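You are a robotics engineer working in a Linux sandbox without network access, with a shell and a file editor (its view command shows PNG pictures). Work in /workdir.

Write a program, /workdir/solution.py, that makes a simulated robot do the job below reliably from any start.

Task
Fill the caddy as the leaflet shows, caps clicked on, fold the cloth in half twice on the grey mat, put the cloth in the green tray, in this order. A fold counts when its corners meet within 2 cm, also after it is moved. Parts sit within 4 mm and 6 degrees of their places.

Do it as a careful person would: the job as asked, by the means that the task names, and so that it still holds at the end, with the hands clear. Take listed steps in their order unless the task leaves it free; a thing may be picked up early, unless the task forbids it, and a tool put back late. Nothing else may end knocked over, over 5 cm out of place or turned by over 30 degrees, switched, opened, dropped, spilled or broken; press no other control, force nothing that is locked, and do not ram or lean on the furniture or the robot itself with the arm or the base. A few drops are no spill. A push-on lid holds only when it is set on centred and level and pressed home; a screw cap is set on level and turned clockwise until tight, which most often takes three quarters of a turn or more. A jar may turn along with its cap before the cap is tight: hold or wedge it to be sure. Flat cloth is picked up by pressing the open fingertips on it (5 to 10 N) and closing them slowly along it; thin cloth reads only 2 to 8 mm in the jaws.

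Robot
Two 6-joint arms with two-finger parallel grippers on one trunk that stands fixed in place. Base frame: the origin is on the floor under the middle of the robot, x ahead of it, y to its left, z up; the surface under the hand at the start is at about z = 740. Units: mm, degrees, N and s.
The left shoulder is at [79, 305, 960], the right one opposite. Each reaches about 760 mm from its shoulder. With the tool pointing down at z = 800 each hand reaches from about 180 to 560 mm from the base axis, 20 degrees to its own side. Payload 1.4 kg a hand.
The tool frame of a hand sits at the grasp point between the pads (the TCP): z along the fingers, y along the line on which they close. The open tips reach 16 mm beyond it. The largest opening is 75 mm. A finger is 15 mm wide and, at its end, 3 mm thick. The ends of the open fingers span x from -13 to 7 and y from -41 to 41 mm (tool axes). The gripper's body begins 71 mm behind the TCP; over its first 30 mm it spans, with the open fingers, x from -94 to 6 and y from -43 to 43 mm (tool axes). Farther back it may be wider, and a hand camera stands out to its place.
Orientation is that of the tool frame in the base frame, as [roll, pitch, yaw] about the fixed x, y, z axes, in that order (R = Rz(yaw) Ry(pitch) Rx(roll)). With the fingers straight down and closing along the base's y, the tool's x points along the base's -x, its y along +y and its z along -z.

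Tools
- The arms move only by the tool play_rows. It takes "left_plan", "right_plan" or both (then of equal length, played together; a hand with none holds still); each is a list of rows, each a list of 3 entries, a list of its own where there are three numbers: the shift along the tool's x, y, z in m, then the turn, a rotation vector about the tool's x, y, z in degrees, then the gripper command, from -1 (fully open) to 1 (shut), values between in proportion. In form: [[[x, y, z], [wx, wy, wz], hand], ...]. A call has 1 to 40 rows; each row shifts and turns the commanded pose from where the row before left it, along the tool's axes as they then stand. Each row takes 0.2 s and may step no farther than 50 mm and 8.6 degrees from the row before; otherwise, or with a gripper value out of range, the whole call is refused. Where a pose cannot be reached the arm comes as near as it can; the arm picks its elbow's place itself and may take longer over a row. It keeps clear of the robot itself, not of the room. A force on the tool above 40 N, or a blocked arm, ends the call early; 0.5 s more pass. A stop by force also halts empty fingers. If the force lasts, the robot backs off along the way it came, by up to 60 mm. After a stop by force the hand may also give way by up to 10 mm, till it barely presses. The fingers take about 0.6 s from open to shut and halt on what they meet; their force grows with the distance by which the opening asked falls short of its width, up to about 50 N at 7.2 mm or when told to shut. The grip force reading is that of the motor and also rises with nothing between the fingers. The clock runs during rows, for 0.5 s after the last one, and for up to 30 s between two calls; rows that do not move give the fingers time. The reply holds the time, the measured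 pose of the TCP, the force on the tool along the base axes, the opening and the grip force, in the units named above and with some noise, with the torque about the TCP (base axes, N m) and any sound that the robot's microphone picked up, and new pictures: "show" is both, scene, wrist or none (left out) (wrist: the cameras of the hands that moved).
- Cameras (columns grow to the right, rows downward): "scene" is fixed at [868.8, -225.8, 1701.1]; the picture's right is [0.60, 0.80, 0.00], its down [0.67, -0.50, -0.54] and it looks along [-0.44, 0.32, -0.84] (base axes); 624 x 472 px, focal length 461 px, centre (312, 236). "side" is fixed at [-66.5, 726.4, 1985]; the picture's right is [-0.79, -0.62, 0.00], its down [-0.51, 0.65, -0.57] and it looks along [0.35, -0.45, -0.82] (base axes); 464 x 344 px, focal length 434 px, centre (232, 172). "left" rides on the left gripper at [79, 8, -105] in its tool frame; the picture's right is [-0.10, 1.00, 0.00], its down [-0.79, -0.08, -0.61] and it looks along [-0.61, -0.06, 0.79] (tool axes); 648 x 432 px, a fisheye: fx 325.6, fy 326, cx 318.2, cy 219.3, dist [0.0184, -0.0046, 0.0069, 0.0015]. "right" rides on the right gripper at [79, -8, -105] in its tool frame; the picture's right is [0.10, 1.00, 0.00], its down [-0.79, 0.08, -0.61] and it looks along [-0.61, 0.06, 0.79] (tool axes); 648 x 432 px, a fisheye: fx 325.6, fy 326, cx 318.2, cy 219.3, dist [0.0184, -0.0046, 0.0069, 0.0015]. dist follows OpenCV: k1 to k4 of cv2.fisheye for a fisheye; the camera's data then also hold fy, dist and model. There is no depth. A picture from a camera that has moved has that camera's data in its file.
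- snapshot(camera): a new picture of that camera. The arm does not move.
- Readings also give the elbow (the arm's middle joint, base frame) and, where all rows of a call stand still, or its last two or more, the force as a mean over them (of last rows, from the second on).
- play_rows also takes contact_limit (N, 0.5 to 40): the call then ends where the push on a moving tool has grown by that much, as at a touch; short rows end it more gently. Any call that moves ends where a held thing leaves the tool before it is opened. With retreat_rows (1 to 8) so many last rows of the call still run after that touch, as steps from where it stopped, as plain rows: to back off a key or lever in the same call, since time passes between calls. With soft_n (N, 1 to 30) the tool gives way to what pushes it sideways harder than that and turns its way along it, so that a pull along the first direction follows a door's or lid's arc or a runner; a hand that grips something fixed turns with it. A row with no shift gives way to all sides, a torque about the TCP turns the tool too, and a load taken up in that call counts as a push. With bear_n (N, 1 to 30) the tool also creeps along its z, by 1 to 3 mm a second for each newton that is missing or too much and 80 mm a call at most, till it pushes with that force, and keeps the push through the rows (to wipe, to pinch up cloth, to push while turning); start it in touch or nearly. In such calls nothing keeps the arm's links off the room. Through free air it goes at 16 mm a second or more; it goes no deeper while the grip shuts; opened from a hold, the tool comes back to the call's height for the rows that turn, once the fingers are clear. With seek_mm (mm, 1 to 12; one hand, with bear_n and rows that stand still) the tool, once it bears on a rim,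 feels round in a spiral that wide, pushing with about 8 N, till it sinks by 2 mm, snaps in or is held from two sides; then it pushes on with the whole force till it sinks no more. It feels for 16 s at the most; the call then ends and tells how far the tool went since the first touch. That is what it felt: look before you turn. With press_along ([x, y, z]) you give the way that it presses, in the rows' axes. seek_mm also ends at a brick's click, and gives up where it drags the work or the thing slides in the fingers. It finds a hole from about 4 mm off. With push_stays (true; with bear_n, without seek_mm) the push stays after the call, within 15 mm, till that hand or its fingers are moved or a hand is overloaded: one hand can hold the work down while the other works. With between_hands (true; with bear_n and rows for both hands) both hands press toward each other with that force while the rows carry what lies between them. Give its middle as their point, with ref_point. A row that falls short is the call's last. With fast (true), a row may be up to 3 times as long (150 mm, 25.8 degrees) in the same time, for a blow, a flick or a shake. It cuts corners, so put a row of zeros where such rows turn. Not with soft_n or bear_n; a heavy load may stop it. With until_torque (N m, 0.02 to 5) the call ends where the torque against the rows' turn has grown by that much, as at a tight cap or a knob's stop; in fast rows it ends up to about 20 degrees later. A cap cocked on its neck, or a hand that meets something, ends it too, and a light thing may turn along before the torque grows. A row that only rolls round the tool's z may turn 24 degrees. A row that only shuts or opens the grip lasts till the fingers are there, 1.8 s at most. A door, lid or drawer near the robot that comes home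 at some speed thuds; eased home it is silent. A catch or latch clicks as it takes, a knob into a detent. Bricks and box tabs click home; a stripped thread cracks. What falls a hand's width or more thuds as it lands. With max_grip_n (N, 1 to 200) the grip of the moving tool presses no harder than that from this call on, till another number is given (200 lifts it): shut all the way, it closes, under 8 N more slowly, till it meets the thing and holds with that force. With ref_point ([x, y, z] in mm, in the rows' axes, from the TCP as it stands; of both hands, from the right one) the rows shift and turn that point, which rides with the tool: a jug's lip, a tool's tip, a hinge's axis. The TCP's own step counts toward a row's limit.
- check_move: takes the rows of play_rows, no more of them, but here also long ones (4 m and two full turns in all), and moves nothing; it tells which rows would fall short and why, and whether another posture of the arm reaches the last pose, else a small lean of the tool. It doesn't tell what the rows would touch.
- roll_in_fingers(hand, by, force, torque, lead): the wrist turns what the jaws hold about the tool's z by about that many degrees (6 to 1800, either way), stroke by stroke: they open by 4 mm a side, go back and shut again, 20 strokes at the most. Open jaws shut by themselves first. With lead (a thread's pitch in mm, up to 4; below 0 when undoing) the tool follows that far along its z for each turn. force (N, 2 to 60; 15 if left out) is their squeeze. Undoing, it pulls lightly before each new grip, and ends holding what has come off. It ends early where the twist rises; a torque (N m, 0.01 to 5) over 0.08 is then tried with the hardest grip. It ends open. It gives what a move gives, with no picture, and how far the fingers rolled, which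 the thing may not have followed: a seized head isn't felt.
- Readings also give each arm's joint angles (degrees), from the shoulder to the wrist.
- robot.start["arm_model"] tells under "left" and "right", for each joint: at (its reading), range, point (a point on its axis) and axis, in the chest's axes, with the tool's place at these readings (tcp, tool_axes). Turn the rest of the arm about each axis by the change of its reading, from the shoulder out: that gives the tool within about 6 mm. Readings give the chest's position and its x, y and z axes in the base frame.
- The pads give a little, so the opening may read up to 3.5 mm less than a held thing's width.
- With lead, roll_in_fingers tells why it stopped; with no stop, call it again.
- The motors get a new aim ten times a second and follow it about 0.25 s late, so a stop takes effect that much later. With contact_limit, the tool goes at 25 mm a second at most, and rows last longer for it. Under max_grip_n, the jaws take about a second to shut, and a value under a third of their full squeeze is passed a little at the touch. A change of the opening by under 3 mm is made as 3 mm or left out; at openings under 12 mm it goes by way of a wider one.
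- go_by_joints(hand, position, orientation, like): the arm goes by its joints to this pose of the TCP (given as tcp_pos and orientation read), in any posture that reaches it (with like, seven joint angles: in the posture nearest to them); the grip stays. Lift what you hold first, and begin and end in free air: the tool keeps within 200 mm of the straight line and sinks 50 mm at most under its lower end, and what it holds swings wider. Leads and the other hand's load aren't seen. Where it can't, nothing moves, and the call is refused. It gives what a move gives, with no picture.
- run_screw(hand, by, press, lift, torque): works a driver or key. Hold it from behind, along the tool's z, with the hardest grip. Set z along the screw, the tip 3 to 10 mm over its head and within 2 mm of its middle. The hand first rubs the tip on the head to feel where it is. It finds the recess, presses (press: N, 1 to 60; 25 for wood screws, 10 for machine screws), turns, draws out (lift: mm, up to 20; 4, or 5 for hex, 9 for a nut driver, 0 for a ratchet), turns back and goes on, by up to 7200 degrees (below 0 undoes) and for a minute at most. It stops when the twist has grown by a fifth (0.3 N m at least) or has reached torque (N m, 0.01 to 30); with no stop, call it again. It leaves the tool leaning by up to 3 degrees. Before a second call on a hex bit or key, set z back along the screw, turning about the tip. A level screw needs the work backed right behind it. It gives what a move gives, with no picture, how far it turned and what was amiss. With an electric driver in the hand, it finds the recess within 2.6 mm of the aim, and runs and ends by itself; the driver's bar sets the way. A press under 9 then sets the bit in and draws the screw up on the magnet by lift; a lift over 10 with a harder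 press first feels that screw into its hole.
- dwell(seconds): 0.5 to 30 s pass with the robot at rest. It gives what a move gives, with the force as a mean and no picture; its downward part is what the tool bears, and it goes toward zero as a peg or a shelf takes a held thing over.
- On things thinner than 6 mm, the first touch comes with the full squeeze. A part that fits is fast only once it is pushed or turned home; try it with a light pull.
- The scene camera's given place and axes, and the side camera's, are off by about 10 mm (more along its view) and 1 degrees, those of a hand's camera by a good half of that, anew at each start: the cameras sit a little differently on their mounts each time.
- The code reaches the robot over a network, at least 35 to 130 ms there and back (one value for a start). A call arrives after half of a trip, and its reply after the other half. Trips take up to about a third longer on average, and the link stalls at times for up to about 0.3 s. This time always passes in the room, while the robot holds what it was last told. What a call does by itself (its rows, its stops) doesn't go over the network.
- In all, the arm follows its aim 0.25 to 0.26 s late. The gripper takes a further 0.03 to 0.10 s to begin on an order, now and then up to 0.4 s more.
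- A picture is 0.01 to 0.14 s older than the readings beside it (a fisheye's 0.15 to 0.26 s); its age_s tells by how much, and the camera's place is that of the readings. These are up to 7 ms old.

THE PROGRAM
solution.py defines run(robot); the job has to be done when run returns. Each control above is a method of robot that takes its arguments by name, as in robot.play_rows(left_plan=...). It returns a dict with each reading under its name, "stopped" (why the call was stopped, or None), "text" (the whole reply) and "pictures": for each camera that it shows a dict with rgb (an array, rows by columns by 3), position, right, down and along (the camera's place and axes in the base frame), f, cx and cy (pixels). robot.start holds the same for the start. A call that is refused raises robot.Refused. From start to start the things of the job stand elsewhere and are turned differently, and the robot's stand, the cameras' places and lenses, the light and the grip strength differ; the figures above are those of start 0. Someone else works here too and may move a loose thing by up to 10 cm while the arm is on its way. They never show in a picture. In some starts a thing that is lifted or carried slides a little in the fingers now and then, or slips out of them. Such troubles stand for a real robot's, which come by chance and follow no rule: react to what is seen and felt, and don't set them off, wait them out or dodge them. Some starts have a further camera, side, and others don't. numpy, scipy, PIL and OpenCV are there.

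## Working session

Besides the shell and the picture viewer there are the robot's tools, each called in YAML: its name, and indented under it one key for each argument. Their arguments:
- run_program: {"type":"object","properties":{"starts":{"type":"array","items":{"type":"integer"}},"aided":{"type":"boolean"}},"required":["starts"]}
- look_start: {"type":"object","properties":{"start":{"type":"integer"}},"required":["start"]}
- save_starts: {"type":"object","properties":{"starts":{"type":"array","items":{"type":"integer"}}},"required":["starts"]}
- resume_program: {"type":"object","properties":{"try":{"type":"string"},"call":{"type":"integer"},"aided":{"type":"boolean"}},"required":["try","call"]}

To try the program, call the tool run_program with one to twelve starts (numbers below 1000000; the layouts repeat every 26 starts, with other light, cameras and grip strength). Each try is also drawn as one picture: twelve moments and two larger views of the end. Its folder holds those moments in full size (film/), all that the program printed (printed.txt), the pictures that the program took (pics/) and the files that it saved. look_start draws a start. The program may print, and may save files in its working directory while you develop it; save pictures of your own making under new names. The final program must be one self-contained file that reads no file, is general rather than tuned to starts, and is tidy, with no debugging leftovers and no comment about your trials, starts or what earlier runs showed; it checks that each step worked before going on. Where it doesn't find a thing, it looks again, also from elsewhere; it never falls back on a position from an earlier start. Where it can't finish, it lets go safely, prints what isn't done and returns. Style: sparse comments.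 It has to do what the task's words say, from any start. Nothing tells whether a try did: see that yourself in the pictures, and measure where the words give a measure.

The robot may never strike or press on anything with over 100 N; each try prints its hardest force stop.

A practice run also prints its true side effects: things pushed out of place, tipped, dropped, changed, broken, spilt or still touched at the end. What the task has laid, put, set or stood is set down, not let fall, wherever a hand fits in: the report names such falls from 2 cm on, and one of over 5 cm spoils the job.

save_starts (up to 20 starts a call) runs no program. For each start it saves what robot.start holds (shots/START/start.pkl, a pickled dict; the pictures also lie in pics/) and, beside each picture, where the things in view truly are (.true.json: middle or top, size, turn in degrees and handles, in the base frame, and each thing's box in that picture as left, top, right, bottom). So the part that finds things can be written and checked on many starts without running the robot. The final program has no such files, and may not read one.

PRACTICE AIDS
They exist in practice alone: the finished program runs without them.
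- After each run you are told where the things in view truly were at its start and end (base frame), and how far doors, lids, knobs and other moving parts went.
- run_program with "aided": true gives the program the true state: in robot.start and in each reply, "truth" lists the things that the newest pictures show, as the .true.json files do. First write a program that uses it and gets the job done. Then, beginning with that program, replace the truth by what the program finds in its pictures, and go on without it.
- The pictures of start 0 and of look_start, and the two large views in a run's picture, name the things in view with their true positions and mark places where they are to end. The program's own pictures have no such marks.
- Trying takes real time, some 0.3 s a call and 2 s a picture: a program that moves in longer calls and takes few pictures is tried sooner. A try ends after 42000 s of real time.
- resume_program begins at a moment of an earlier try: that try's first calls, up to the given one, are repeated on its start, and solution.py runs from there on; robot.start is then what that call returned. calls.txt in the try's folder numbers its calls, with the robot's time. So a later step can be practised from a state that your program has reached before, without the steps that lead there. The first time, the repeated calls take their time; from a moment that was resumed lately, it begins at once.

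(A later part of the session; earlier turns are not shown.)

View /workdir/tmp/a.png

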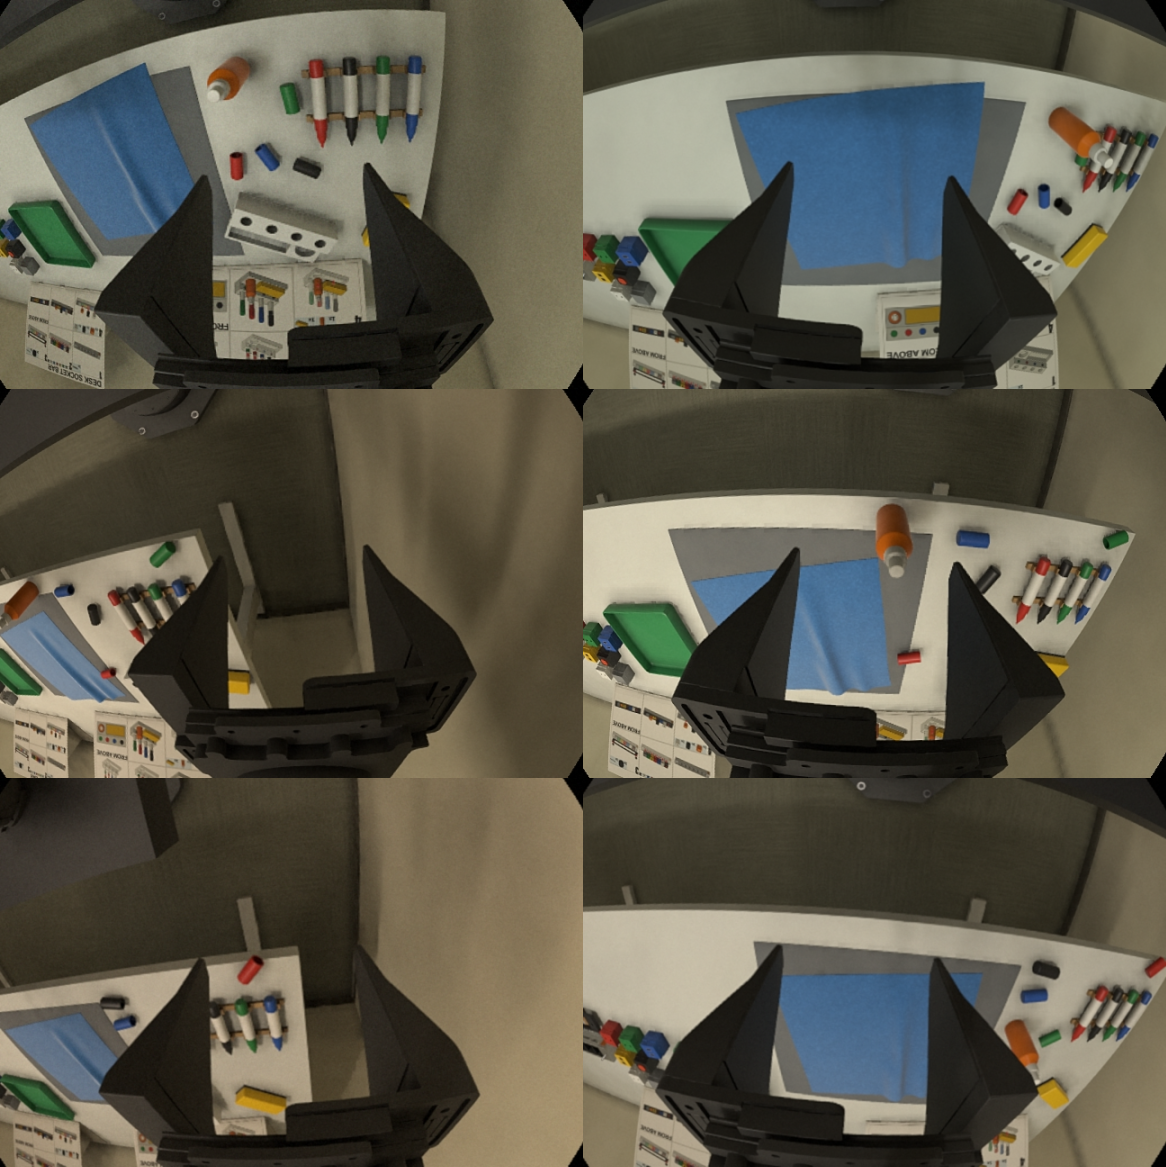

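```bash
cd /workdir; python3 -c "
from camlib import *
for s in range(26):
    T=truth(s)
    def f(n):
        t=T.get(n)
        if t is None: return '-'
        m=t['centre']
        return '%d,%d'%(m[0],m[1])+(',%d'%t['yaw'] if 'yaw' in t and n[:7] not in ('board s',) and n not in ('red marker','grey mat') else '')
    print(s,' | '.join(f(n) for n in ['grey mat','marker caddy','board eraser','board spray bottle','black marker cap','blue marker cap','red marker cap','green marker cap','cloth','tray']))
"
```

```text
Traceback (most recent call last):
  File "<string>", line 10, in <module>
    print(s,' | '.join(f(n) for n in ['grey mat','marker caddy','board eraser','board spray bottle','black marker cap','blue marker cap','red marker cap','green marker cap','cloth','tray']))
            ~~~~~~~~~~^^^^^^^^^^^^^^^^^^^^^^^^^^^^^^^^^^^^^^^^^^^^^^^^^^^^^^^^^^^^^^^^^^^^^^^^^^^^^^^^^^^^^^^^^^^^^^^^^^^^^^^^^^^^^^^^^^^^^^^^^^^^^^^^^^^^^^^^^^^^^^^^^^^^^^^^^^^^^^^^^^^^^^^
  File "<string>", line 10, in <genexpr>
    print(s,' | '.join(f(n) for n in ['grey mat','marker caddy','board eraser','board spray bottle','black marker cap','blue marker cap','red marker cap','green marker cap','cloth','tray']))
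                       ~^^^
  File "<string>", line 8, in f
    m=t['centre']
      ~^^^^^^^^^^
KeyError: 'centre'
```

```bash
cd /workdir; cat > layouts.py <<'E'
from camlib import *
for s in range(26):
    T=truth(s)
    def f(n):
        t=T.get(n)
        if t is None: return '-'
        m=t.get('centre') or t.get('top_centre') or [v for v in t.values() if isinstance(v,list) and len(v)==3][0]
        return '%d,%d'%(m[0],m[1])+(',%d'%t['yaw'] if 'yaw' in t and n not in ('board spray bottle','grey mat','tray') else '')
    print(s,' | '.join(f(n) for n in ['grey mat','marker caddy','board eraser','board spray bottle','black marker cap','blue marker cap','red marker cap','green marker cap','cloth','tray']))
print(T['grey mat'],T['tray'])
E
python3 layouts.py
```

```text
0 484,45 | 598,318,62 | 590,507,161 | 312,299 | 473,379,96 | 448,322,25 | 458,271,-10 | 359,366,-173 | 445,37 | 589,-276
1 584,-255 | 689,77,-174 | 657,225,-103 | 375,-120 | 454,25,161 | 392,-14,-91 | 631,-65,-139 | 362,231,118 | 613,-254 | 654,-588
2 484,-5 | 621,293,115 | 516,470,110 | 448,219 | 411,278,159 | 315,304,10 | 389,217,65 | 287,60,-91 | 471,-35 | 602,-321
3 484,-5 | 557,248,-171 | 669,444,115 | 512,400 | 531,483,92 | 363,272,-70 | 464,522,-166 | 273,469,80 | 473,-29 | 680,-327
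4 484,45 | 601,348,131 | 580,525,60 | 388,284 | 320,331,-85 | 431,357,-128 | 476,251,85 | 487,554,136 | 511,55 | 662,-274
5 434,-105 | 531,163,-99 | 517,336,-20 | 419,202 | 343,101,99 | 231,158,-84 | 426,338,-93 | 353,176,-27 | 416,-91 | 625,-400
6 434,-5 | 545,317,88 | 494,482,7 | 415,212 | 208,421,-66 | 341,232,-174 | 415,297,-3 | 333,305,-129 | 410,6 | 505,-336
7 484,-55 | 600,240,-34 | 492,425,103 | 419,254 | 304,213,-160 | 267,444,-97 | 596,382,16 | 416,181,-50 | 500,-75 | 533,-362
8 484,45 | 509,365,-87 | 637,502,-116 | 415,343 | 613,318,94 | 420,271,-88 | 431,579,-26 | 342,284,-119 | 509,49 | 582,-289
9 484,-5 | 582,322,65 | 562,470,-5 | 333,272 | 276,460,119 | 436,239,45 | 266,327,-142 | 263,205,-49 | 459,-14 | 659,-333
10 484,-5 | 579,254,-179 | 529,449,-17 | 423,208 | 666,360,-51 | 280,279,-36 | 370,283,-145 | 334,205,-9 | 518,-1 | 676,-319
11 484,-5 | 539,300,-90 | 629,298,-92 | 408,210 | 654,428,-149 | 272,336,53 | 321,265,180 | 325,205,-41 | 458,2 | 663,-322
12 534,95 | 571,362,-6 | 563,501,-7 | 325,233 | 327,352,163 | 429,307,-158 | 325,452,-124 | 723,469,-174 | 534,95 | 695,-223
13 484,45 | 539,350,-90 | 590,506,178 | 324,269 | 297,352,-135 | 408,255,131 | 680,458,-103 | 641,355,-53 | 471,13 | 588,-255
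14 484,-55 | 522,297,-86 | 652,215,-85 | 535,440 | 367,246,-37 | 290,194,41 | 377,160,153 | 428,218,-153 | 520,-78 | 715,-398
15 484,-55 | 584,212,44 | 639,396,-171 | 513,364 | 440,250,77 | 390,174,-156 | 291,245,103 | 272,350,65 | 450,-87 | 641,-386
16 434,-105 | 461,209,-90 | 592,278,123 | 276,198 | 455,365,0 | 239,141,23 | 629,163,-41 | 311,132,-89 | 464,-108 | 643,-401
17 484,-55 | 545,237,-96 | 605,419,142 | 338,228 | 270,293,165 | 417,198,142 | 645,216,117 | 354,155,98 | 521,-68 | 549,-382
18 584,-5 | 691,256,2 | 718,420,51 | 516,222 | 392,222,-145 | 440,222,-79 | 358,466,-42 | 533,302,-52 | 584,-5 | 759,-339
19 484,-5 | 594,340,20 | 714,474,-168 | 455,248 | 329,261,-118 | 257,318,-71 | 521,462,68 | 276,413,-89 | 507,-25 | 647,-322
20 434,-55 | 478,255,-85 | 468,405,8 | 364,215 | 289,151,169 | 383,150,16 | 564,329,-90 | 579,263,-129 | 396,-65 | 592,-380
21 484,-55 | 605,261,-141 | 635,418,-29 | 365,224 | 474,282,130 | 299,168,-164 | 459,169,7 | 377,165,116 | 524,-80 | 708,-372
22 534,-105 | 589,200,-90 | 595,369,-155 | 480,180 | 350,95,29 | 322,309,0 | 674,239,13 | 475,123,-176 | 582,-85 | 609,-443
23 484,-105 | 540,184,-91 | 633,368,-149 | 518,320 | 306,106,169 | 408,153,133 | 688,108,177 | 425,99,-174 | 439,-120 | 595,-416
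24 434,-105 | 494,211,-103 | 544,371,-23 | 612,156 | 314,115,28 | 235,128,-21 | 294,151,-113 | 276,432,-65 | 481,-129 | 644,-424
25 484,-55 | 531,236,-93 | 633,394,-176 | 641,237 | 423,211,-44 | 662,304,117 | 472,390,93 | 269,402,58 | 486,-24 | 612,-365
{'name': 'grey mat', 'top': [484.0, -55.0, 742.0], 'size': [380.0, 380.0], 'yaw': -90.0} {'name': 'tray', 'top': [612.0, -365.0, 744.0], 'size': [197.0, 197.0], 'yaw': -86.0}
```

```bash
cd /workdir; cat > src/b_shapes.py <<'E'
TABLE = 740.
MAT = 742.
MOUNT = {'left': (np.array([79.08, 8.75, -105.33]), rot(2, 95.58) @ rot(0, -37.76)),
         'right': (np.array([79.07, -6.61, -105.26]), rot(2, 84.4) @ rot(0, -37.74))}
FINGER = np.array([[7, 16], [-5.5, 16], [-62, -38], [-88, -49], [-88, -70], [7, -70.]])


class Pose:
    """A rigid placement, or an array of them."""

    def __init__(self, p=(0., 0., 0.), R=np.eye(3)):
        self.p, self.R = np.array(p, float), np.array(R, float)

    def __mul__(self, other):
        return Pose(self.p + (self.R @ other.p[..., None])[..., 0], self.R @ other.R)

    def __getitem__(self, index):
        shape = np.broadcast_shapes(self.p.shape[:-1], self.R.shape[:-2])
        return Pose(np.broadcast_to(self.p, shape + (3,))[index], np.broadcast_to(self.R, shape + (3, 3))[index])

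    def inv(self):
        back = np.swapaxes(self.R, -1, -2)
        return Pose(-(back @ self.p[..., None])[..., 0], back)

    def carry(self, points):
        return points @ np.swapaxes(self.R, -1, -2) + self.p[..., None, :]

    def shifted(self, v):
        return Pose(self.p + v, self.R)

    def toward(self, other, t):
        t = np.asarray(t, float)[..., None]
        return Pose(self.p + t * (other.p - self.p), self.R @ turn(t * turn_of(self.R.T @ other.R)))


def flat(x, y, z, yaw=0.):
    return Pose([x, y, z], rot(2, yaw))


class Solid:
    """A box, or a cylinder about z, given by its half sizes."""

    def __init__(self, pose, half, round_=False):
        self.pose, self.half, self.round = pose, np.array(half, float), round_

    def at(self, pose):
        return Solid(pose * self.pose, self.half, self.round)

    def distance(self, points):
        d = np.abs((points - self.pose.p) @ self.pose.R)
        if self.round:
            a, b = np.hypot(d[..., 0], d[..., 1]) - self.half[0], d[..., 2] - self.half[2]
            return np.hypot(np.maximum(a, 0), np.maximum(b, 0)) + np.minimum(np.maximum(a, b), 0)
        d -= self.half
        return norm(np.maximum(d, 0)) + np.minimum(d.max(-1), 0)


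def box(x0, x1, y0, y1, z0, z1):
    low, high = np.array([x0, y0, z0], float), np.array([x1, y1, z1], float)
    return Solid(Pose((low + high) / 2), (high - low) / 2)


def rod(z0, z1, radius):
    return Solid(Pose([0, 0, (z0 + z1) / 2]), [radius, radius, (z1 - z0) / 2], True)


def gap(solids, balls, cap=30.):
    """Least distance, up to cap, from balls (..., n, 4: centre and radius) to solids."""
    points = balls.reshape(-1, 4)
    least = np.full(len(points), cap)
    for solid in solids:
        reach = np.abs(solid.pose.R) @ solid.half + cap
        near = np.nonzero((np.abs(points[:, :3] - solid.pose.p) < reach + points[:, 3:]).all(1))[0]
        least[near] = np.minimum(least[near], solid.distance(points[near, :3]) - points[near, 3])
    return least.reshape(balls.shape[:-1]).min(-1)


def along(corners, step, closed=True):
    """Points at most step apart along a polygon."""
    corners = np.asarray(corners, float)
    ends = np.roll(corners, -1, 0) if closed else corners[1:]
    return np.concatenate([np.linspace(a, b, int(norm(b - a) / step) + 1, endpoint=False) for a, b in zip(corners, ends)])


def finger_points(opening, sign, step):
    rim = along(FINGER, step)
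    plate = np.r_[rim, [[0, 0], [-8, -12], [-8, -30], [-25, -30], [-8, -50], [-35, -50], [-60, -55]]]
    thick = np.interp(plate[:, 1], [-57, -5, 16], [27, 6, 2.8])
    return np.concatenate([np.c_[plate[:, 0], sign * (opening / 2 + t), plate[:, 1]] for t in (0 * thick, thick)])


def hand_balls(side, opening):
    fingers = np.concatenate([finger_points(opening, sign, 9) for sign in (-1, 1)])
    body = [[x, y, -86, 17] for x in (-80, -56, -32, -8) for y in (-30, 0, 30)]
    camera = [[*(MOUNT[side][0] - [x, 0, 0]), r] for x, r in ((0, 18), (25, 10), (45, 10), (65, 10))]
    return np.r_[np.c_[fingers, np.zeros(len(fingers))], body, camera, [[-44, 0, -125, 44]]]


def carry_balls(pose, balls):
    centres = pose.carry(balls[:, :3])
    return np.concatenate([centres, np.broadcast_to(balls[:, 3:], centres.shape[:-1] + (1,))], -1)
E
cat > src/c_arm.py <<'E'
FLEX = np.array([0., .035, .065, .13, .35, 0.])
BACKLASH = .11
STICTION = np.array([.26, .33, .25, .3, .25, .25])
LINK_MASS = [0., 1.47, .98, .47, .4, .8]
OPEN = 75.


class Stuck(Exception):
    """A step that did not work."""


def joint_axes(frames):
    return [frame[..., k] for frame, k in zip(frames, (2, 1, 1, 1, 2, 0))]


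def droop(side, q):
    """Degrees by which the links hang off their motors under their own weight."""
    origins, frames, _, _ = chain(side, q)
    centres = [origins[0], (origins[1] + origins[2]) / 2, (origins[2] + origins[3]) / 2 + 20 * frames[2][..., 2],
               (origins[3] + origins[4]) / 2, origins[4] + 20 * frames[4][..., 0], origins[4] + frames[5] @ [80., 0., -10.]]
    torque = np.stack([sum(np.sum(np.cross(centres[k] - origins[j], -.00981 * LINK_MASS[k] * UP) * axis, -1)
                           for k in range(j, 6)) for j, axis in enumerate(joint_axes(frames))], -1)
    return FLEX * torque + BACKLASH * np.tanh(torque / .05)


class Arm:
    """One arm. Its joint angles are those of the motors; its poses are true ones, as far as it is calibrated."""

    def __init__(self, side, reply):
        self.side = side
        self.offsets = np.zeros(6)
        self.mount = Pose(*MOUNT[side])
        self.base = Pose()
        self.lead = np.zeros(6)
        self.grip = -1.
        self.read(reply)
        self.order = self.q.copy()

    def read(self, reply):
        self.q = inverse(self.side, *pose_of(reply, self.side))
        if not np.all(np.abs(self.q - joints_of(reply, self.side)) < 3):
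            self.q = joints_of(reply, self.side)
        self.q[0] -= BACKLASH * self.lead[0]
        self.opening = reply[self.side + '_grip_width']
        self.force = np.array(reply.get(self.side + '_mean force', reply[self.side + '_ft_force']), float)

    def tool(self, q=None):
        q = self.q if q is None else q
        return self.base * Pose(*forward(self.side, q + self.offsets + droop(self.side, q)))

    def joints(self, tool):
        local = (self.base.inv() * tool)[...]
        q = inverse(self.side, local.p, local.R) - self.offsets
        return q - droop(self.side, q - droop(self.side, q))

    def balls(self, q, opening, load=None):
        """Balls that cover the arm from the elbow on, and what it holds."""
        origins, frames, _, _ = chain(self.side, q + self.offsets)
        fore = [origins[2] + frames[2] @ [x, 0., z] for x, z in ((0, 0), (60, 55), (120, 60), (180, 60), (245, 60))]
        centres = self.base.carry(np.stack(fore + [origins[4], origins[4] + 35 * frames[4][..., 2]], -2))
        radii = np.broadcast_to(np.array([48., 38, 36, 36, 44, 44, 40])[:, None], centres.shape[:-1] + (1,))
        hand = hand_balls(self.side, opening)
        hand = hand if load is None else np.r_[hand, load]
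        return np.concatenate([carry_balls(self.tool(q), hand), np.concatenate([centres, radii], -1)], -2)

    def line(self, goal, step=25., start=None):
        start = start or self.tool()
        n = int(max(norm(goal.p - start.p) / step, norm(turn_of(start.R.T @ goal.R)) / 5)) + 1
        return self.joints(start.toward(goal, np.arange(1, n + 1) / n))

    def sweep(self, vias, step=30.):
        """A path through joint space, in steps that rows can take."""
        path, start = [], self.q
        for via in vias:
            poses = self.tool(np.linspace(start, via, 25))
            shift = norm(np.diff(poses.p, axis=0)).max()
            swing = norm(turn_of(np.swapaxes(poses.R[:-1], 1, 2) @ poses.R[1:])).max()
            path += list(np.linspace(start, via, int(24 * max(shift / step, swing / 6)) + 2)[1:])
            start = via
        return np.array(path)

    def orders(self, path):
        """Motor orders for a path: each joint is led by as much as friction keeps it back."""
        orders, last = [], self.q
        for q in path:
            moved = np.abs(q - last) > .02
            self.lead = np.where(moved, np.sign(q - last), self.lead)
            last = np.where(moved, q, last)
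            orders.append(last + STICTION * self.lead)
        return orders

    def rows(self, orders, grip=None):
        poses = Pose(*forward(self.side, np.array([self.order] + list(orders))))
        steps = poses[:-1].inv() * poses[1:]
        grips = np.broadcast_to(self.grip if grip is None else grip, len(orders))
        return [[(p / 1000).tolist(), w.tolist(), float(g)] for p, w, g in zip(steps.p, turn_of(steps.R), grips)]
E
cat > build.py <<'E'
import sys,glob
parts=[open(f).read().strip('\n') for f in sorted(glob.glob('/workdir/src/[a-z]_*.py'))]
import re
def join(parts):
    out=parts[0]
    for p in parts[1:]: out+='\n\n\n'+p
    return out+'\n'
open('/workdir/lib.py','w').write(join(parts))
if len(sys.argv)>1 and sys.argv[1]=='final': open('/workdir/solution.py','w').write(join(parts))
elif len(sys.argv)>1: open('/workdir/solution.py','w').write(join(parts+[open('/workdir/dev/'+f+'.py').read() for f in ['rec']+sys.argv[1:]]))
E
mkdir -p dev; cat > dev/rec.py <<'E'
import pickle, time, os, traceback
np.set_printoptions(precision=1, suppress=True, linewidth=200)
class Rec:
    def __init__(self, robot, n0=0):
        self._r = robot; self.n = n0; self.start = robot.start; self.Refused = robot.Refused
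        self._f = open('log.pkl', 'wb'); self._t = open('text.txt', 'w'); self.truth = {}
        self._save('start', {}, robot.start)
    def _save(self, name, kw, r):
        r2 = dict(r)
        r2['pictures'] = {k: {**{a: b for a, b in v.items() if a != 'rgb'}, 'png': cv2.imencode('.png', v['rgb'])[1]} for k, v in r.get('pictures', {}).items()} if name == 'start' else list(r.get('pictures', {}))
        pickle.dump((self.n, name, kw, r2), self._f); self._f.flush()
        for t in r.get('truth') or []: self.truth[t['name']] = t
        extra = [l for l in r.get('text', '').split('\n') if l and not l.startswith(('left_', 'right_', 'chest', 'clock', 'left joints', 'right joints'))]
        print(self.n, name, {k: (len(v) if k.endswith('plan') else v) for k, v in kw.items()}, r.get('clock'), r.get('stopped'), extra, file=self._t, flush=True)
    def __getattr__(self, name):
        f = getattr(self._r, name)
        def g(**kw):
            self.n += 1
            r = f(**kw); self._save(name, kw, r); self.last = r
            return r
        return g
_out = open('out.txt', 'w')
def log(*a): print(*a, file=_out, flush=True)
E
cat > dev/survey1.py <<'E'
def run(robot):
    robot = Rec(robot); st = robot.start
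    arms = {s: Arm(s, st) for s in ('left', 'right')}
    views = []; ctl = []
    def play(arm, path, show=None, still=0):
        orders = arm.orders(path); orders += [orders[-1]] * still
        for k in range(0, len(orders), 40):
            part = orders[k:k + 40]
            r = robot.play_rows(**{arm.side + '_plan': arm.rows(part)}, **({'show': show} if show and k + 40 >= len(orders) else {}))
            arm.order = part[-1]; arm.read(r)
            if r['stopped'] or 'out of reach' in r['text']: log('STOP', r['text']); arm.order = arm.q.copy(); return r
        ctl.append((arm.side, path[-1], arm.order.copy(), arm.q.copy(), arm.lead.copy(), r[arm.side + '_ft_force'], r[arm.side + '_wrist_torque'], len(path)))
        return r
    c = st['pictures']['scene']; im = c['rgb'].astype(float)
    m = (im[..., 2] > 1.5 * im[..., 0]) & (im[..., 2] > 1.1 * im[..., 1]) & (im[..., 2] > 50)
    n, lab, stats, cen = cv2.connectedComponentsWithStats(m.astype(np.uint8)); u, v = cen[1 + stats[1:, 4].argmax()]
    d = np.array(c['along']) + np.array(c['right']) * (u - c['cx']) / c['f'] + np.array(c['down']) * (v - c['cy']) / c['f']
    cloth = np.array(c['position']) + d * (742 - c['position'][2]) / d[2]; log('cloth', cloth)
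    rng = np.random.default_rng(1)
    park = {'left': np.array([0, -35, 70, 55, 0, 0.]), 'right': np.array([-25, -35, 70, 55, 0, 0.])}
    for side in ('right', 'left'): play(arms[side], arms[side].sweep([park[side]]))
    for side in ('right', 'left'):
        arm = arms[side]; N = 6000
        ymid = cloth[1] + (230 if side == 'left' else -100)
        p = np.c_[rng.uniform(280, 600, N), ymid + rng.uniform(-280, 200, N), rng.uniform(925, 1060, N)]
        T = Pose(p, aim(rng.uniform(-70, 70, N), rng.uniform(-20, 45, N), rng.uniform(-25, 25, N)))
        q = arm.joints(T); cam = T * arm.mount
        ray = T.R @ unit([-.45, 0, .9]); hit = cam.p + ray * ((740 - cam.p[:, 2]) / ray[:, 2])[:, None]
        ok = (slack(q) > 6) & (ray[:, 2] < -.4) & (np.abs(hit[:, 0] - cloth[0] - 40) < 130) & (np.abs(hit[:, 1] - ymid) < 150)
        q = q[ok]; B = arm.balls(q, 75)
        ok = ((B[..., 1] + B[..., 3]).max(1) < cloth[1] + 580) & ((B[..., 2] - B[..., 3]).min(1) > 900) & ((B[..., 0] + B[..., 3]).max(1) < 740) & ((B[:, :-7, 0] - B[:, :-7, 3]).min(1) > 170) & (q[:, 1] > -25)
        q = q[ok]; log(side, len(q))
        w = np.array([1.5, 1, 1, 1, 1.5, .7]); pick = [0]
        for _ in range(17): pick.append(int(norm((q[:, None] - q[pick]) * w).min(1).argmax()))
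        todo = list(q[pick])
        while todo:
            goal = todo.pop(int(np.argmin([norm(t - arm.q) for t in todo])))
            r = play(arm, arm.sweep([goal]), 'wrist', 2)
            views.append((side, arm.q.copy(), arm.opening, r['pictures'][side]['rgb']))
            if len(todo) % 3 == 0:
                for k in range(2): play(arm, [goal])
                g2 = arm.tool(goal).shifted(rng.normal(0, 2, 3)); play(arm, arm.line(g2)); play(arm, arm.line(g2))
        play(arm, arm.sweep([park[side]]))
    pickle.dump((views, ctl), open('survey.pkl', 'wb'))
E
python3 build.py survey1 && python3 -c "
from lib import *
for s,q in {'left': np.array([0, -35, 70, 55, 0, 0.]), 'right': np.array([-25, -35, 70, 55, 0, 0.])}.items(): print(forward(s,q))
print(hand_balls('left',75).shape)
"
```

```text
(array([ 260.25292505,  300.        , 1367.36297672]), array([[-8.41611629e-17,  0.00000000e+00,  1.00000000e+00],
       [ 0.00000000e+00,  1.00000000e+00,  0.00000000e+00],
       [-1.00000000e+00,  0.00000000e+00, -9.05409162e-17]]))
(array([ 241.49078535, -384.63054309, 1367.36297672]), array([[-3.90995400e-17,  4.22618262e-01,  9.06307787e-01],
       [-1.73321783e-17,  9.06307787e-01, -4.22618262e-01],
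       [-1.00000000e+00,  0.00000000e+00, -9.05409162e-17]]))
(201, 4)
```

```bash
cd /workdir; sed -i 's/-35, 70, 55/-28, 98, 85/g' dev/survey1.py; python3 build.py survey1
```

```text
(no output)
```

run_program:
  starts: [0,1,12,16]

```text
start 0: the program ran to its end; ended at 147 s after 88 calls; force stops 0; side effects: none; picture: runs/007_start0/film.png
truly, at the start (base frame, mm): marker caddy middle [598.0, 318.0, 764.0], turned 62.0 degrees; black marker middle [373.0, 447.0, 755.0], turned -90.0 degrees; blue marker middle [373.0, 535.0, 755.0], turned -90.0 degrees; red marker middle [373.0, 405.0, 755.0], turned -90.0 degrees; green marker middle [373.0, 491.0, 755.0], turned -90.0 degrees; board eraser middle [590.0, 507.0, 755.0], turned 161.0 degrees; board spray bottle middle [312.0, 299.0, 798.0], turned 27.0 degrees; black marker cap middle [473.0, 379.0, 750.0], turned 96.0 degrees; blue marker cap middle [448.0, 322.0, 750.0], turned 25.0 degrees; red marker cap middle [458.0, 271.0, 750.0], turned -10.0 degrees; green marker cap middle [359.0, 366.0, 750.0], turned -173.0 degrees; cloth middle [445.0, 37.0, 744.0], its own corners [[273.0, 169.0, 741.0], [312.0, -134.0, 743.0], [617.0, -90.0, 743.0], [580.0, 196.0, 743.0]], 99% lying open; grey mat top [484.0, 45.0, 742.0], turned -90.0 degrees; tray top [589.0, -276.0, 744.0], turned -92.0 degrees
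truly, at the end (base frame, mm): marker caddy middle [598.0, 318.0, 764.0], turned 62.0 degrees; black marker middle [373.0, 447.0, 755.0], turned -90.0 degrees; blue marker middle [373.0, 535.0, 755.0], turned -90.0 degrees; red marker middle [373.0, 405.0, 755.0], turned -90.0 degrees; green marker middle [373.0, 491.0, 755.0], turned -90.0 degrees; board eraser middle [590.0, 507.0, 755.0], turned 161.0 degrees; board spray bottle middle [312.0, 299.0, 798.0], turned 27.0 degrees; black marker cap middle [473.0, 379.0, 750.0], turned 96.0 degrees; blue marker cap middle [448.0, 322.0, 750.0], turned 25.0 degrees; red marker cap middle [458.0, 271.0, 750.0], turned -10.0 degrees; green marker cap middle [359.0, 366.0, 750.0], turned -173.0 degrees; cloth middle [445.0, 37.0, 744.0], its own corners [[273.0, 169.0, 741.0], [312.0, -134.0, 743.0], [617.0, -90.0, 743.0], [580.0, 196.0, 743.0]], 99% lying open; grey mat top [484.0, 45.0, 742.0], turned -90.0 degrees; tray top [589.0, -276.0, 744.0], turned -92.0 degrees

start 1: the program ran to its end; ended at 134 s after 88 calls; force stops 0; side effects: none; picture: runs/007_start1/film.png
truly, at the start (base frame, mm): marker caddy middle [689.0, 77.0, 763.0], turned -174.0 degrees; black marker middle [473.0, 147.0, 755.0], turned -90.0 degrees; blue marker middle [473.0, 235.0, 755.0], turned -90.0 degrees; red marker middle [473.0, 105.0, 755.0], turned -90.0 degrees; green marker middle [473.0, 191.0, 755.0], turned -90.0 degrees; board eraser middle [657.0, 225.0, 755.0], turned -103.0 degrees; board spray bottle middle [375.0, -120.0, 798.0], turned -109.0 degrees; black marker cap middle [454.0, 25.0, 750.0], turned 161.0 degrees; blue marker cap middle [392.0, -14.0, 750.0], turned -91.0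 degrees; red marker cap middle [631.0, -65.0, 752.0], turned -139.0 degrees; green marker cap middle [362.0, 231.0, 750.0], turned 118.0 degrees; cloth middle [613.0, -254.0, 744.0], its own corners [[433.0, -133.0, 743.0], [491.0, -433.0, 743.0], [792.0, -370.0, 741.0], [738.0, -86.0, 743.0]], 99% lying open; grey mat top [584.0, -255.0, 742.0], turned -90.0 degrees; tray top [654.0, -588.0, 744.0], turned -84.0 degrees
truly, at the end (base frame, mm): marker caddy middle [689.0, 77.0, 763.0], turned -174.0 degrees; black marker middle [473.0, 147.0, 755.0], turned -90.0 degrees; blue marker middle [473.0, 235.0, 755.0], turned -90.0 degrees; red marker middle [473.0, 105.0, 755.0], turned -90.0 degrees; green marker middle [473.0, 191.0, 755.0], turned -90.0 degrees; board eraser middle [657.0, 225.0, 755.0], turned -103.0 degrees; board spray bottle middle [375.0, -120.0, 798.0], turned -109.0 degrees; black marker cap middle [454.0, 25.0, 750.0], turned 161.0 degrees; blue marker cap middle [392.0, -14.0, 750.0], turned -91.0 degrees; red marker cap middle [631.0, -65.0, 752.0], turned -139.0 degrees; green marker cap middle [362.0, 231.0, 750.0], turned 118.0 degrees; cloth middle [613.0, -254.0, 744.0], its own corners [[433.0, -133.0, 743.0], [491.0, -433.0, 743.0], [792.0, -370.0, 741.0], [738.0, -86.0, 743.0]], 99% lying open; grey mat top [584.0, -255.0, 742.0], turned -90.0 degrees; tray top [654.0, -588.0, 744.0], turned -84.0 degrees

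start 12: the program ran to its end; ended at 150 s after 88 calls; force stops 0; side effects: none; picture: runs/007_start12/film.png
truly, at the start (base frame, mm): marker caddy middle [571.0, 362.0, 763.0], turned -6.0 degrees; black marker middle [423.0, 497.0, 755.0], turned -90.0 degrees; blue marker middle [423.0, 585.0, 755.0], turned -90.0 degrees; red marker middle [423.0, 455.0, 755.0], turned -90.0 degrees; green marker middle [423.0, 541.0, 755.0], turned -90.0 degrees; board eraser middle [563.0, 501.0, 755.0], turned -7.0 degrees; board spray bottle middle [325.0, 233.0, 798.0], turned 72.0 degrees; black marker cap middle [327.0, 352.0, 750.0], turned 163.0 degrees; blue marker cap middle [429.0, 307.0, 750.0], turned -158.0 degrees; red marker cap middle [325.0, 452.0, 750.0], turned -124.0 degrees; green marker cap middle [723.0, 469.0, 750.0], turned -174.0 degrees; cloth middle [534.0, 95.0, 744.0], its own corners [[363.0, 227.0, 743.0], [400.0, -76.0, 743.0], [705.0, -32.0, 743.0], [670.0, 253.0, 743.0]], 99% lying open; grey mat top [534.0, 95.0, 742.0], turned -90.0 degrees; tray top [695.0, -223.0, 744.0], turned -107.0 degrees
truly, at the end (base frame, mm): marker caddy middle [571.0, 362.0, 763.0], turned -6.0 degrees; black marker middle [423.0, 497.0, 755.0], turned -90.0 degrees; blue marker middle [423.0, 585.0, 755.0], turned -90.0 degrees; red marker middle [423.0, 455.0, 755.0], turned -90.0 degrees; green marker middle [423.0, 541.0, 755.0], turned -90.0 degrees; board eraser middle [563.0, 501.0, 755.0], turned -7.0 degrees; board spray bottle middle [325.0, 233.0, 798.0], turned 72.0 degrees; black marker cap middle [327.0, 352.0, 750.0], turned 163.0 degrees; blue marker cap middle [429.0, 307.0, 750.0], turned -158.0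 degrees; red marker cap middle [325.0, 452.0, 750.0], turned -124.0 degrees; green marker cap middle [723.0, 469.0, 750.0], turned -174.0 degrees; cloth middle [534.0, 95.0, 744.0], its own corners [[363.0, 227.0, 743.0], [400.0, -76.0, 743.0], [705.0, -32.0, 743.0], [670.0, 253.0, 743.0]], 99% lying open; grey mat top [534.0, 95.0, 742.0], turned -90.0 degrees; tray top [695.0, -223.0, 744.0], turned -107.0 degrees

start 16: the program ran to its end; ended at 149 s after 88 calls; force stops 0; side effects: none; picture: runs/007_start16/film.png
truly, at the start (base frame, mm): marker caddy middle [461.0, 209.0, 763.0], turned -90.0 degrees; black marker middle [323.0, 297.0, 755.0], turned -90.0 degrees; blue marker middle [323.0, 385.0, 755.0], turned -90.0 degrees; red marker middle [323.0, 255.0, 755.0], turned -90.0 degrees; green marker middle [323.0, 341.0, 755.0], turned -90.0 degrees; board eraser middle [592.0, 278.0, 755.0], turned 123.0 degrees; board spray bottle middle [276.0, 198.0, 798.0], turned 2.0 degrees; black marker cap middle [455.0, 365.0, 750.0], turned 0.0 degrees; blue marker cap middle [239.0, 141.0, 750.0], turned 23.0 degrees; red marker cap middle [629.0, 163.0, 750.0], turned -41.0 degrees; green marker cap middle [311.0, 132.0, 750.0], turned -89.0 degrees; cloth middle [464.0, -108.0, 744.0], its own corners [[281.0, 8.0, 743.0], [346.0, -291.0, 743.0], [646.0, -219.0, 741.0], [585.0, 63.0, 743.0]], 99% lying open; grey mat top [434.0, -105.0, 742.0], turned -90.0 degrees; tray top [643.0, -401.0, 744.0], turned -77.0 degrees
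truly, at the end (base frame, mm): marker caddy middle [461.0, 209.0, 763.0], turned -90.0 degrees; black marker middle [323.0, 297.0, 755.0], turned -90.0 degrees; blue marker middle [323.0, 385.0, 755.0], turned -90.0 degrees; red marker middle [323.0, 255.0, 755.0], turned -90.0 degrees; green marker middle [323.0, 341.0, 755.0], turned -90.0 degrees; board eraser middle [592.0, 278.0, 755.0], turned 123.0 degrees; board spray bottle middle [276.0, 198.0, 798.0], turned 2.0 degrees; black marker cap middle [455.0, 365.0, 750.0], turned 0.0 degrees; blue marker cap middle [239.0, 141.0, 750.0], turned 23.0 degrees; red marker cap middle [629.0, 163.0, 750.0], turned -41.0 degrees; green marker cap middle [311.0, 132.0, 750.0], turned -89.0 degrees; cloth middle [464.0, -108.0, 744.0], its own corners [[281.0, 8.0, 743.0], [346.0, -291.0, 743.0], [646.0, -219.0, 741.0], [585.0, 63.0, 743.0]], 99% lying open; grey mat top [434.0, -105.0, 742.0], turned -90.0 degrees; tray top [643.0, -401.0, 744.0], turned -77.0 degrees
```

```bash
cd /workdir; cat runs/007_start0/out.txt; grep -c . runs/007_start0/text.txt; sed -n 3,6p runs/007_start0/text.txt | cut -c1-300; cat > ctl.py <<'E'
from lib import *
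import pickle,glob,sys
np.set_printoptions(precision=2,suppress=True,linewidth=170)
def jac(side,q):
    O,F,p,R=chain(side,q);ax=joint_axes(F)
    return np.array([np.r_[np.cross(a,p-o)/1000,a] for a,o in zip(ax,O)]).T
for d in sorted(glob.glob('runs/007_*')):
    V,C=pickle.load(open(d+'/survey.pkl','rb'))
    for side in('left','right'):
        E=[];T=[];D=[];N=[];PE=[]
        for s,goal,order,q,lead,f,t,n in C:
            if s!=side: continue
            E.append((q-goal)*lead);N.append(n)
            qr=q.copy();qr[0]+=.11*lead[0]
            T.append(jac(s,q).T@np.r_[f,t]);D.append(order-qr);PE.append(norm(forward(s,q)[0]-forward(s,goal)[0]))
        E,T,D,N,PE=map(np.array,(E,T,D,N,PE))
        print(d[-7:],side,'long',E[N>3].mean(0),E[N>3].std(0),'short',E[N<3].mean(0),E[N<3].std(0),'mm',PE[N>3].mean().round(1),PE[N<3].mean().round(1))
        print('    K Nm/deg',(T*D).sum(0)/(D*D).sum(0),'res',(T-D*(T*D).sum(0)/(D*D).sum(0)).std(0))
E
python3 ctl.py; python3 -c "
import pickle;from mont import mont
V,C=pickle.load(open('runs/007_start1/survey.pkl','rb'))
mont([v[3][...,::-1] for v in V],6,'tmp/a.png',0.45)"
```

```text
cloth [443.6  24.6 742. ]
right 455
left 521
89
2 play_rows {'left_plan': 6} 6.2 None []
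3 play_rows {'right_plan': 17, 'show': 'wrist'} 10.2 None []
4 play_rows {'right_plan': 7, 'show': 'wrist'} 12.2 None []
5 play_rows {'right_plan': 8, 'show': 'wrist'} 14.4 None []
_start0 left long [ 0.01  0.25  0.29  0.13 -0.    0.02] [0.2  0.29 0.46 0.3  0.15 0.24] short [-0.01  0.01  0.03  0.1   0.07  0.05] [0.11 0.2  0.25 0.21 0.13 0.15] mm 1.8 1.5
    K Nm/deg [-0.51 -0.02  0.04 -0.4   0.05 -0.09] res [0.3  0.33 0.75 0.53 0.11 0.08]
_start0 right long [ 0.15 -0.07 -0.27  0.02  0.05  0.06] [0.11 0.48 0.87 0.56 0.13 0.22] short [ 0.02 -0.05 -0.24  0.01  0.14  0.08] [0.09 0.31 0.48 0.31 0.17 0.15] mm 1.9 1.4
    K Nm/deg [-0.71  0.26 -0.26  0.16  0.01 -0.12] res [0.32 0.59 1.18 0.95 0.12 0.12]
_start1 left long [0.03 0.1  0.25 0.12 0.03 0.11] [0.15 0.25 0.53 0.3  0.15 0.18] short [-0.05 -0.06 -0.1   0.08  0.04  0.12] [0.11 0.36 0.77 0.49 0.15 0.14] mm 2.1 1.8
    K Nm/deg [-0.26 -0.02 -0.04  0.24 -0.08 -0.11] res [0.43 0.74 1.24 1.07 0.13 0.12]
_start1 right long [-0.    0.16  0.13  0.11  0.05  0.03] [0.23 0.31 0.53 0.39 0.16 0.22] short [-0.06 -0.   -0.1   0.03  0.08  0.13] [0.12 0.18 0.35 0.22 0.13 0.16] mm 2.1 1.8
    K Nm/deg [-0.3   0.26 -0.81  0.52  0.06 -0.06] res [0.35 0.42 0.86 0.64 0.11 0.11]
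start12 left long [0.04 0.14 0.13 0.19 0.01 0.14] [0.13 0.26 0.39 0.34 0.17 0.15] short [ 0.03  0.05 -0.01  0.11  0.08  0.11] [0.08 0.21 0.34 0.36 0.17 0.14] mm 1.7 1.2
    K Nm/deg [-0.93  0.14 -0.   -0.32  0.04 -0.05] res [0.29 0.46 0.98 0.76 0.13 0.1 ]
start12 right long [0.09 0.11 0.12 0.11 0.06 0.15] [0.14 0.28 0.54 0.35 0.11 0.2 ] short [-0.01  0.    0.12  0.09  0.12  0.11] [0.1  0.17 0.44 0.24 0.15 0.19] mm 1.8 1.6
    K Nm/deg [-0.14  0.23 -0.5   0.45  0.05 -0.05] res [0.35 0.49 1.15 0.86 0.11 0.12]
start16 left long [0.08 0.2  0.22 0.29 0.08 0.11] [0.22 0.34 0.59 0.33 0.21 0.25] short [ 0.03 -0.18 -0.31  0.02  0.05  0.14] [0.1  0.6  1.17 0.63 0.15 0.12] mm 1.8 1.3
    K Nm/deg [-0.04 -0.03 -0.16  0.29 -0.2  -0.05] res [0.34 0.42 0.86 0.65 0.09 0.11]
start16 right long [-0.01  0.18  0.05  0.19  0.09  0.12] [0.22 0.28 0.33 0.29 0.15 0.2 ] short [0.05 0.03 0.03 0.14 0.16 0.11] [0.13 0.17 0.32 0.23 0.19 0.19] mm 1.6 1.5
    K Nm/deg [-0.13  0.43 -0.97  0.83 -0.06 -0.07] res [0.3  0.38 0.81 0.65 0.13 0.12]
```

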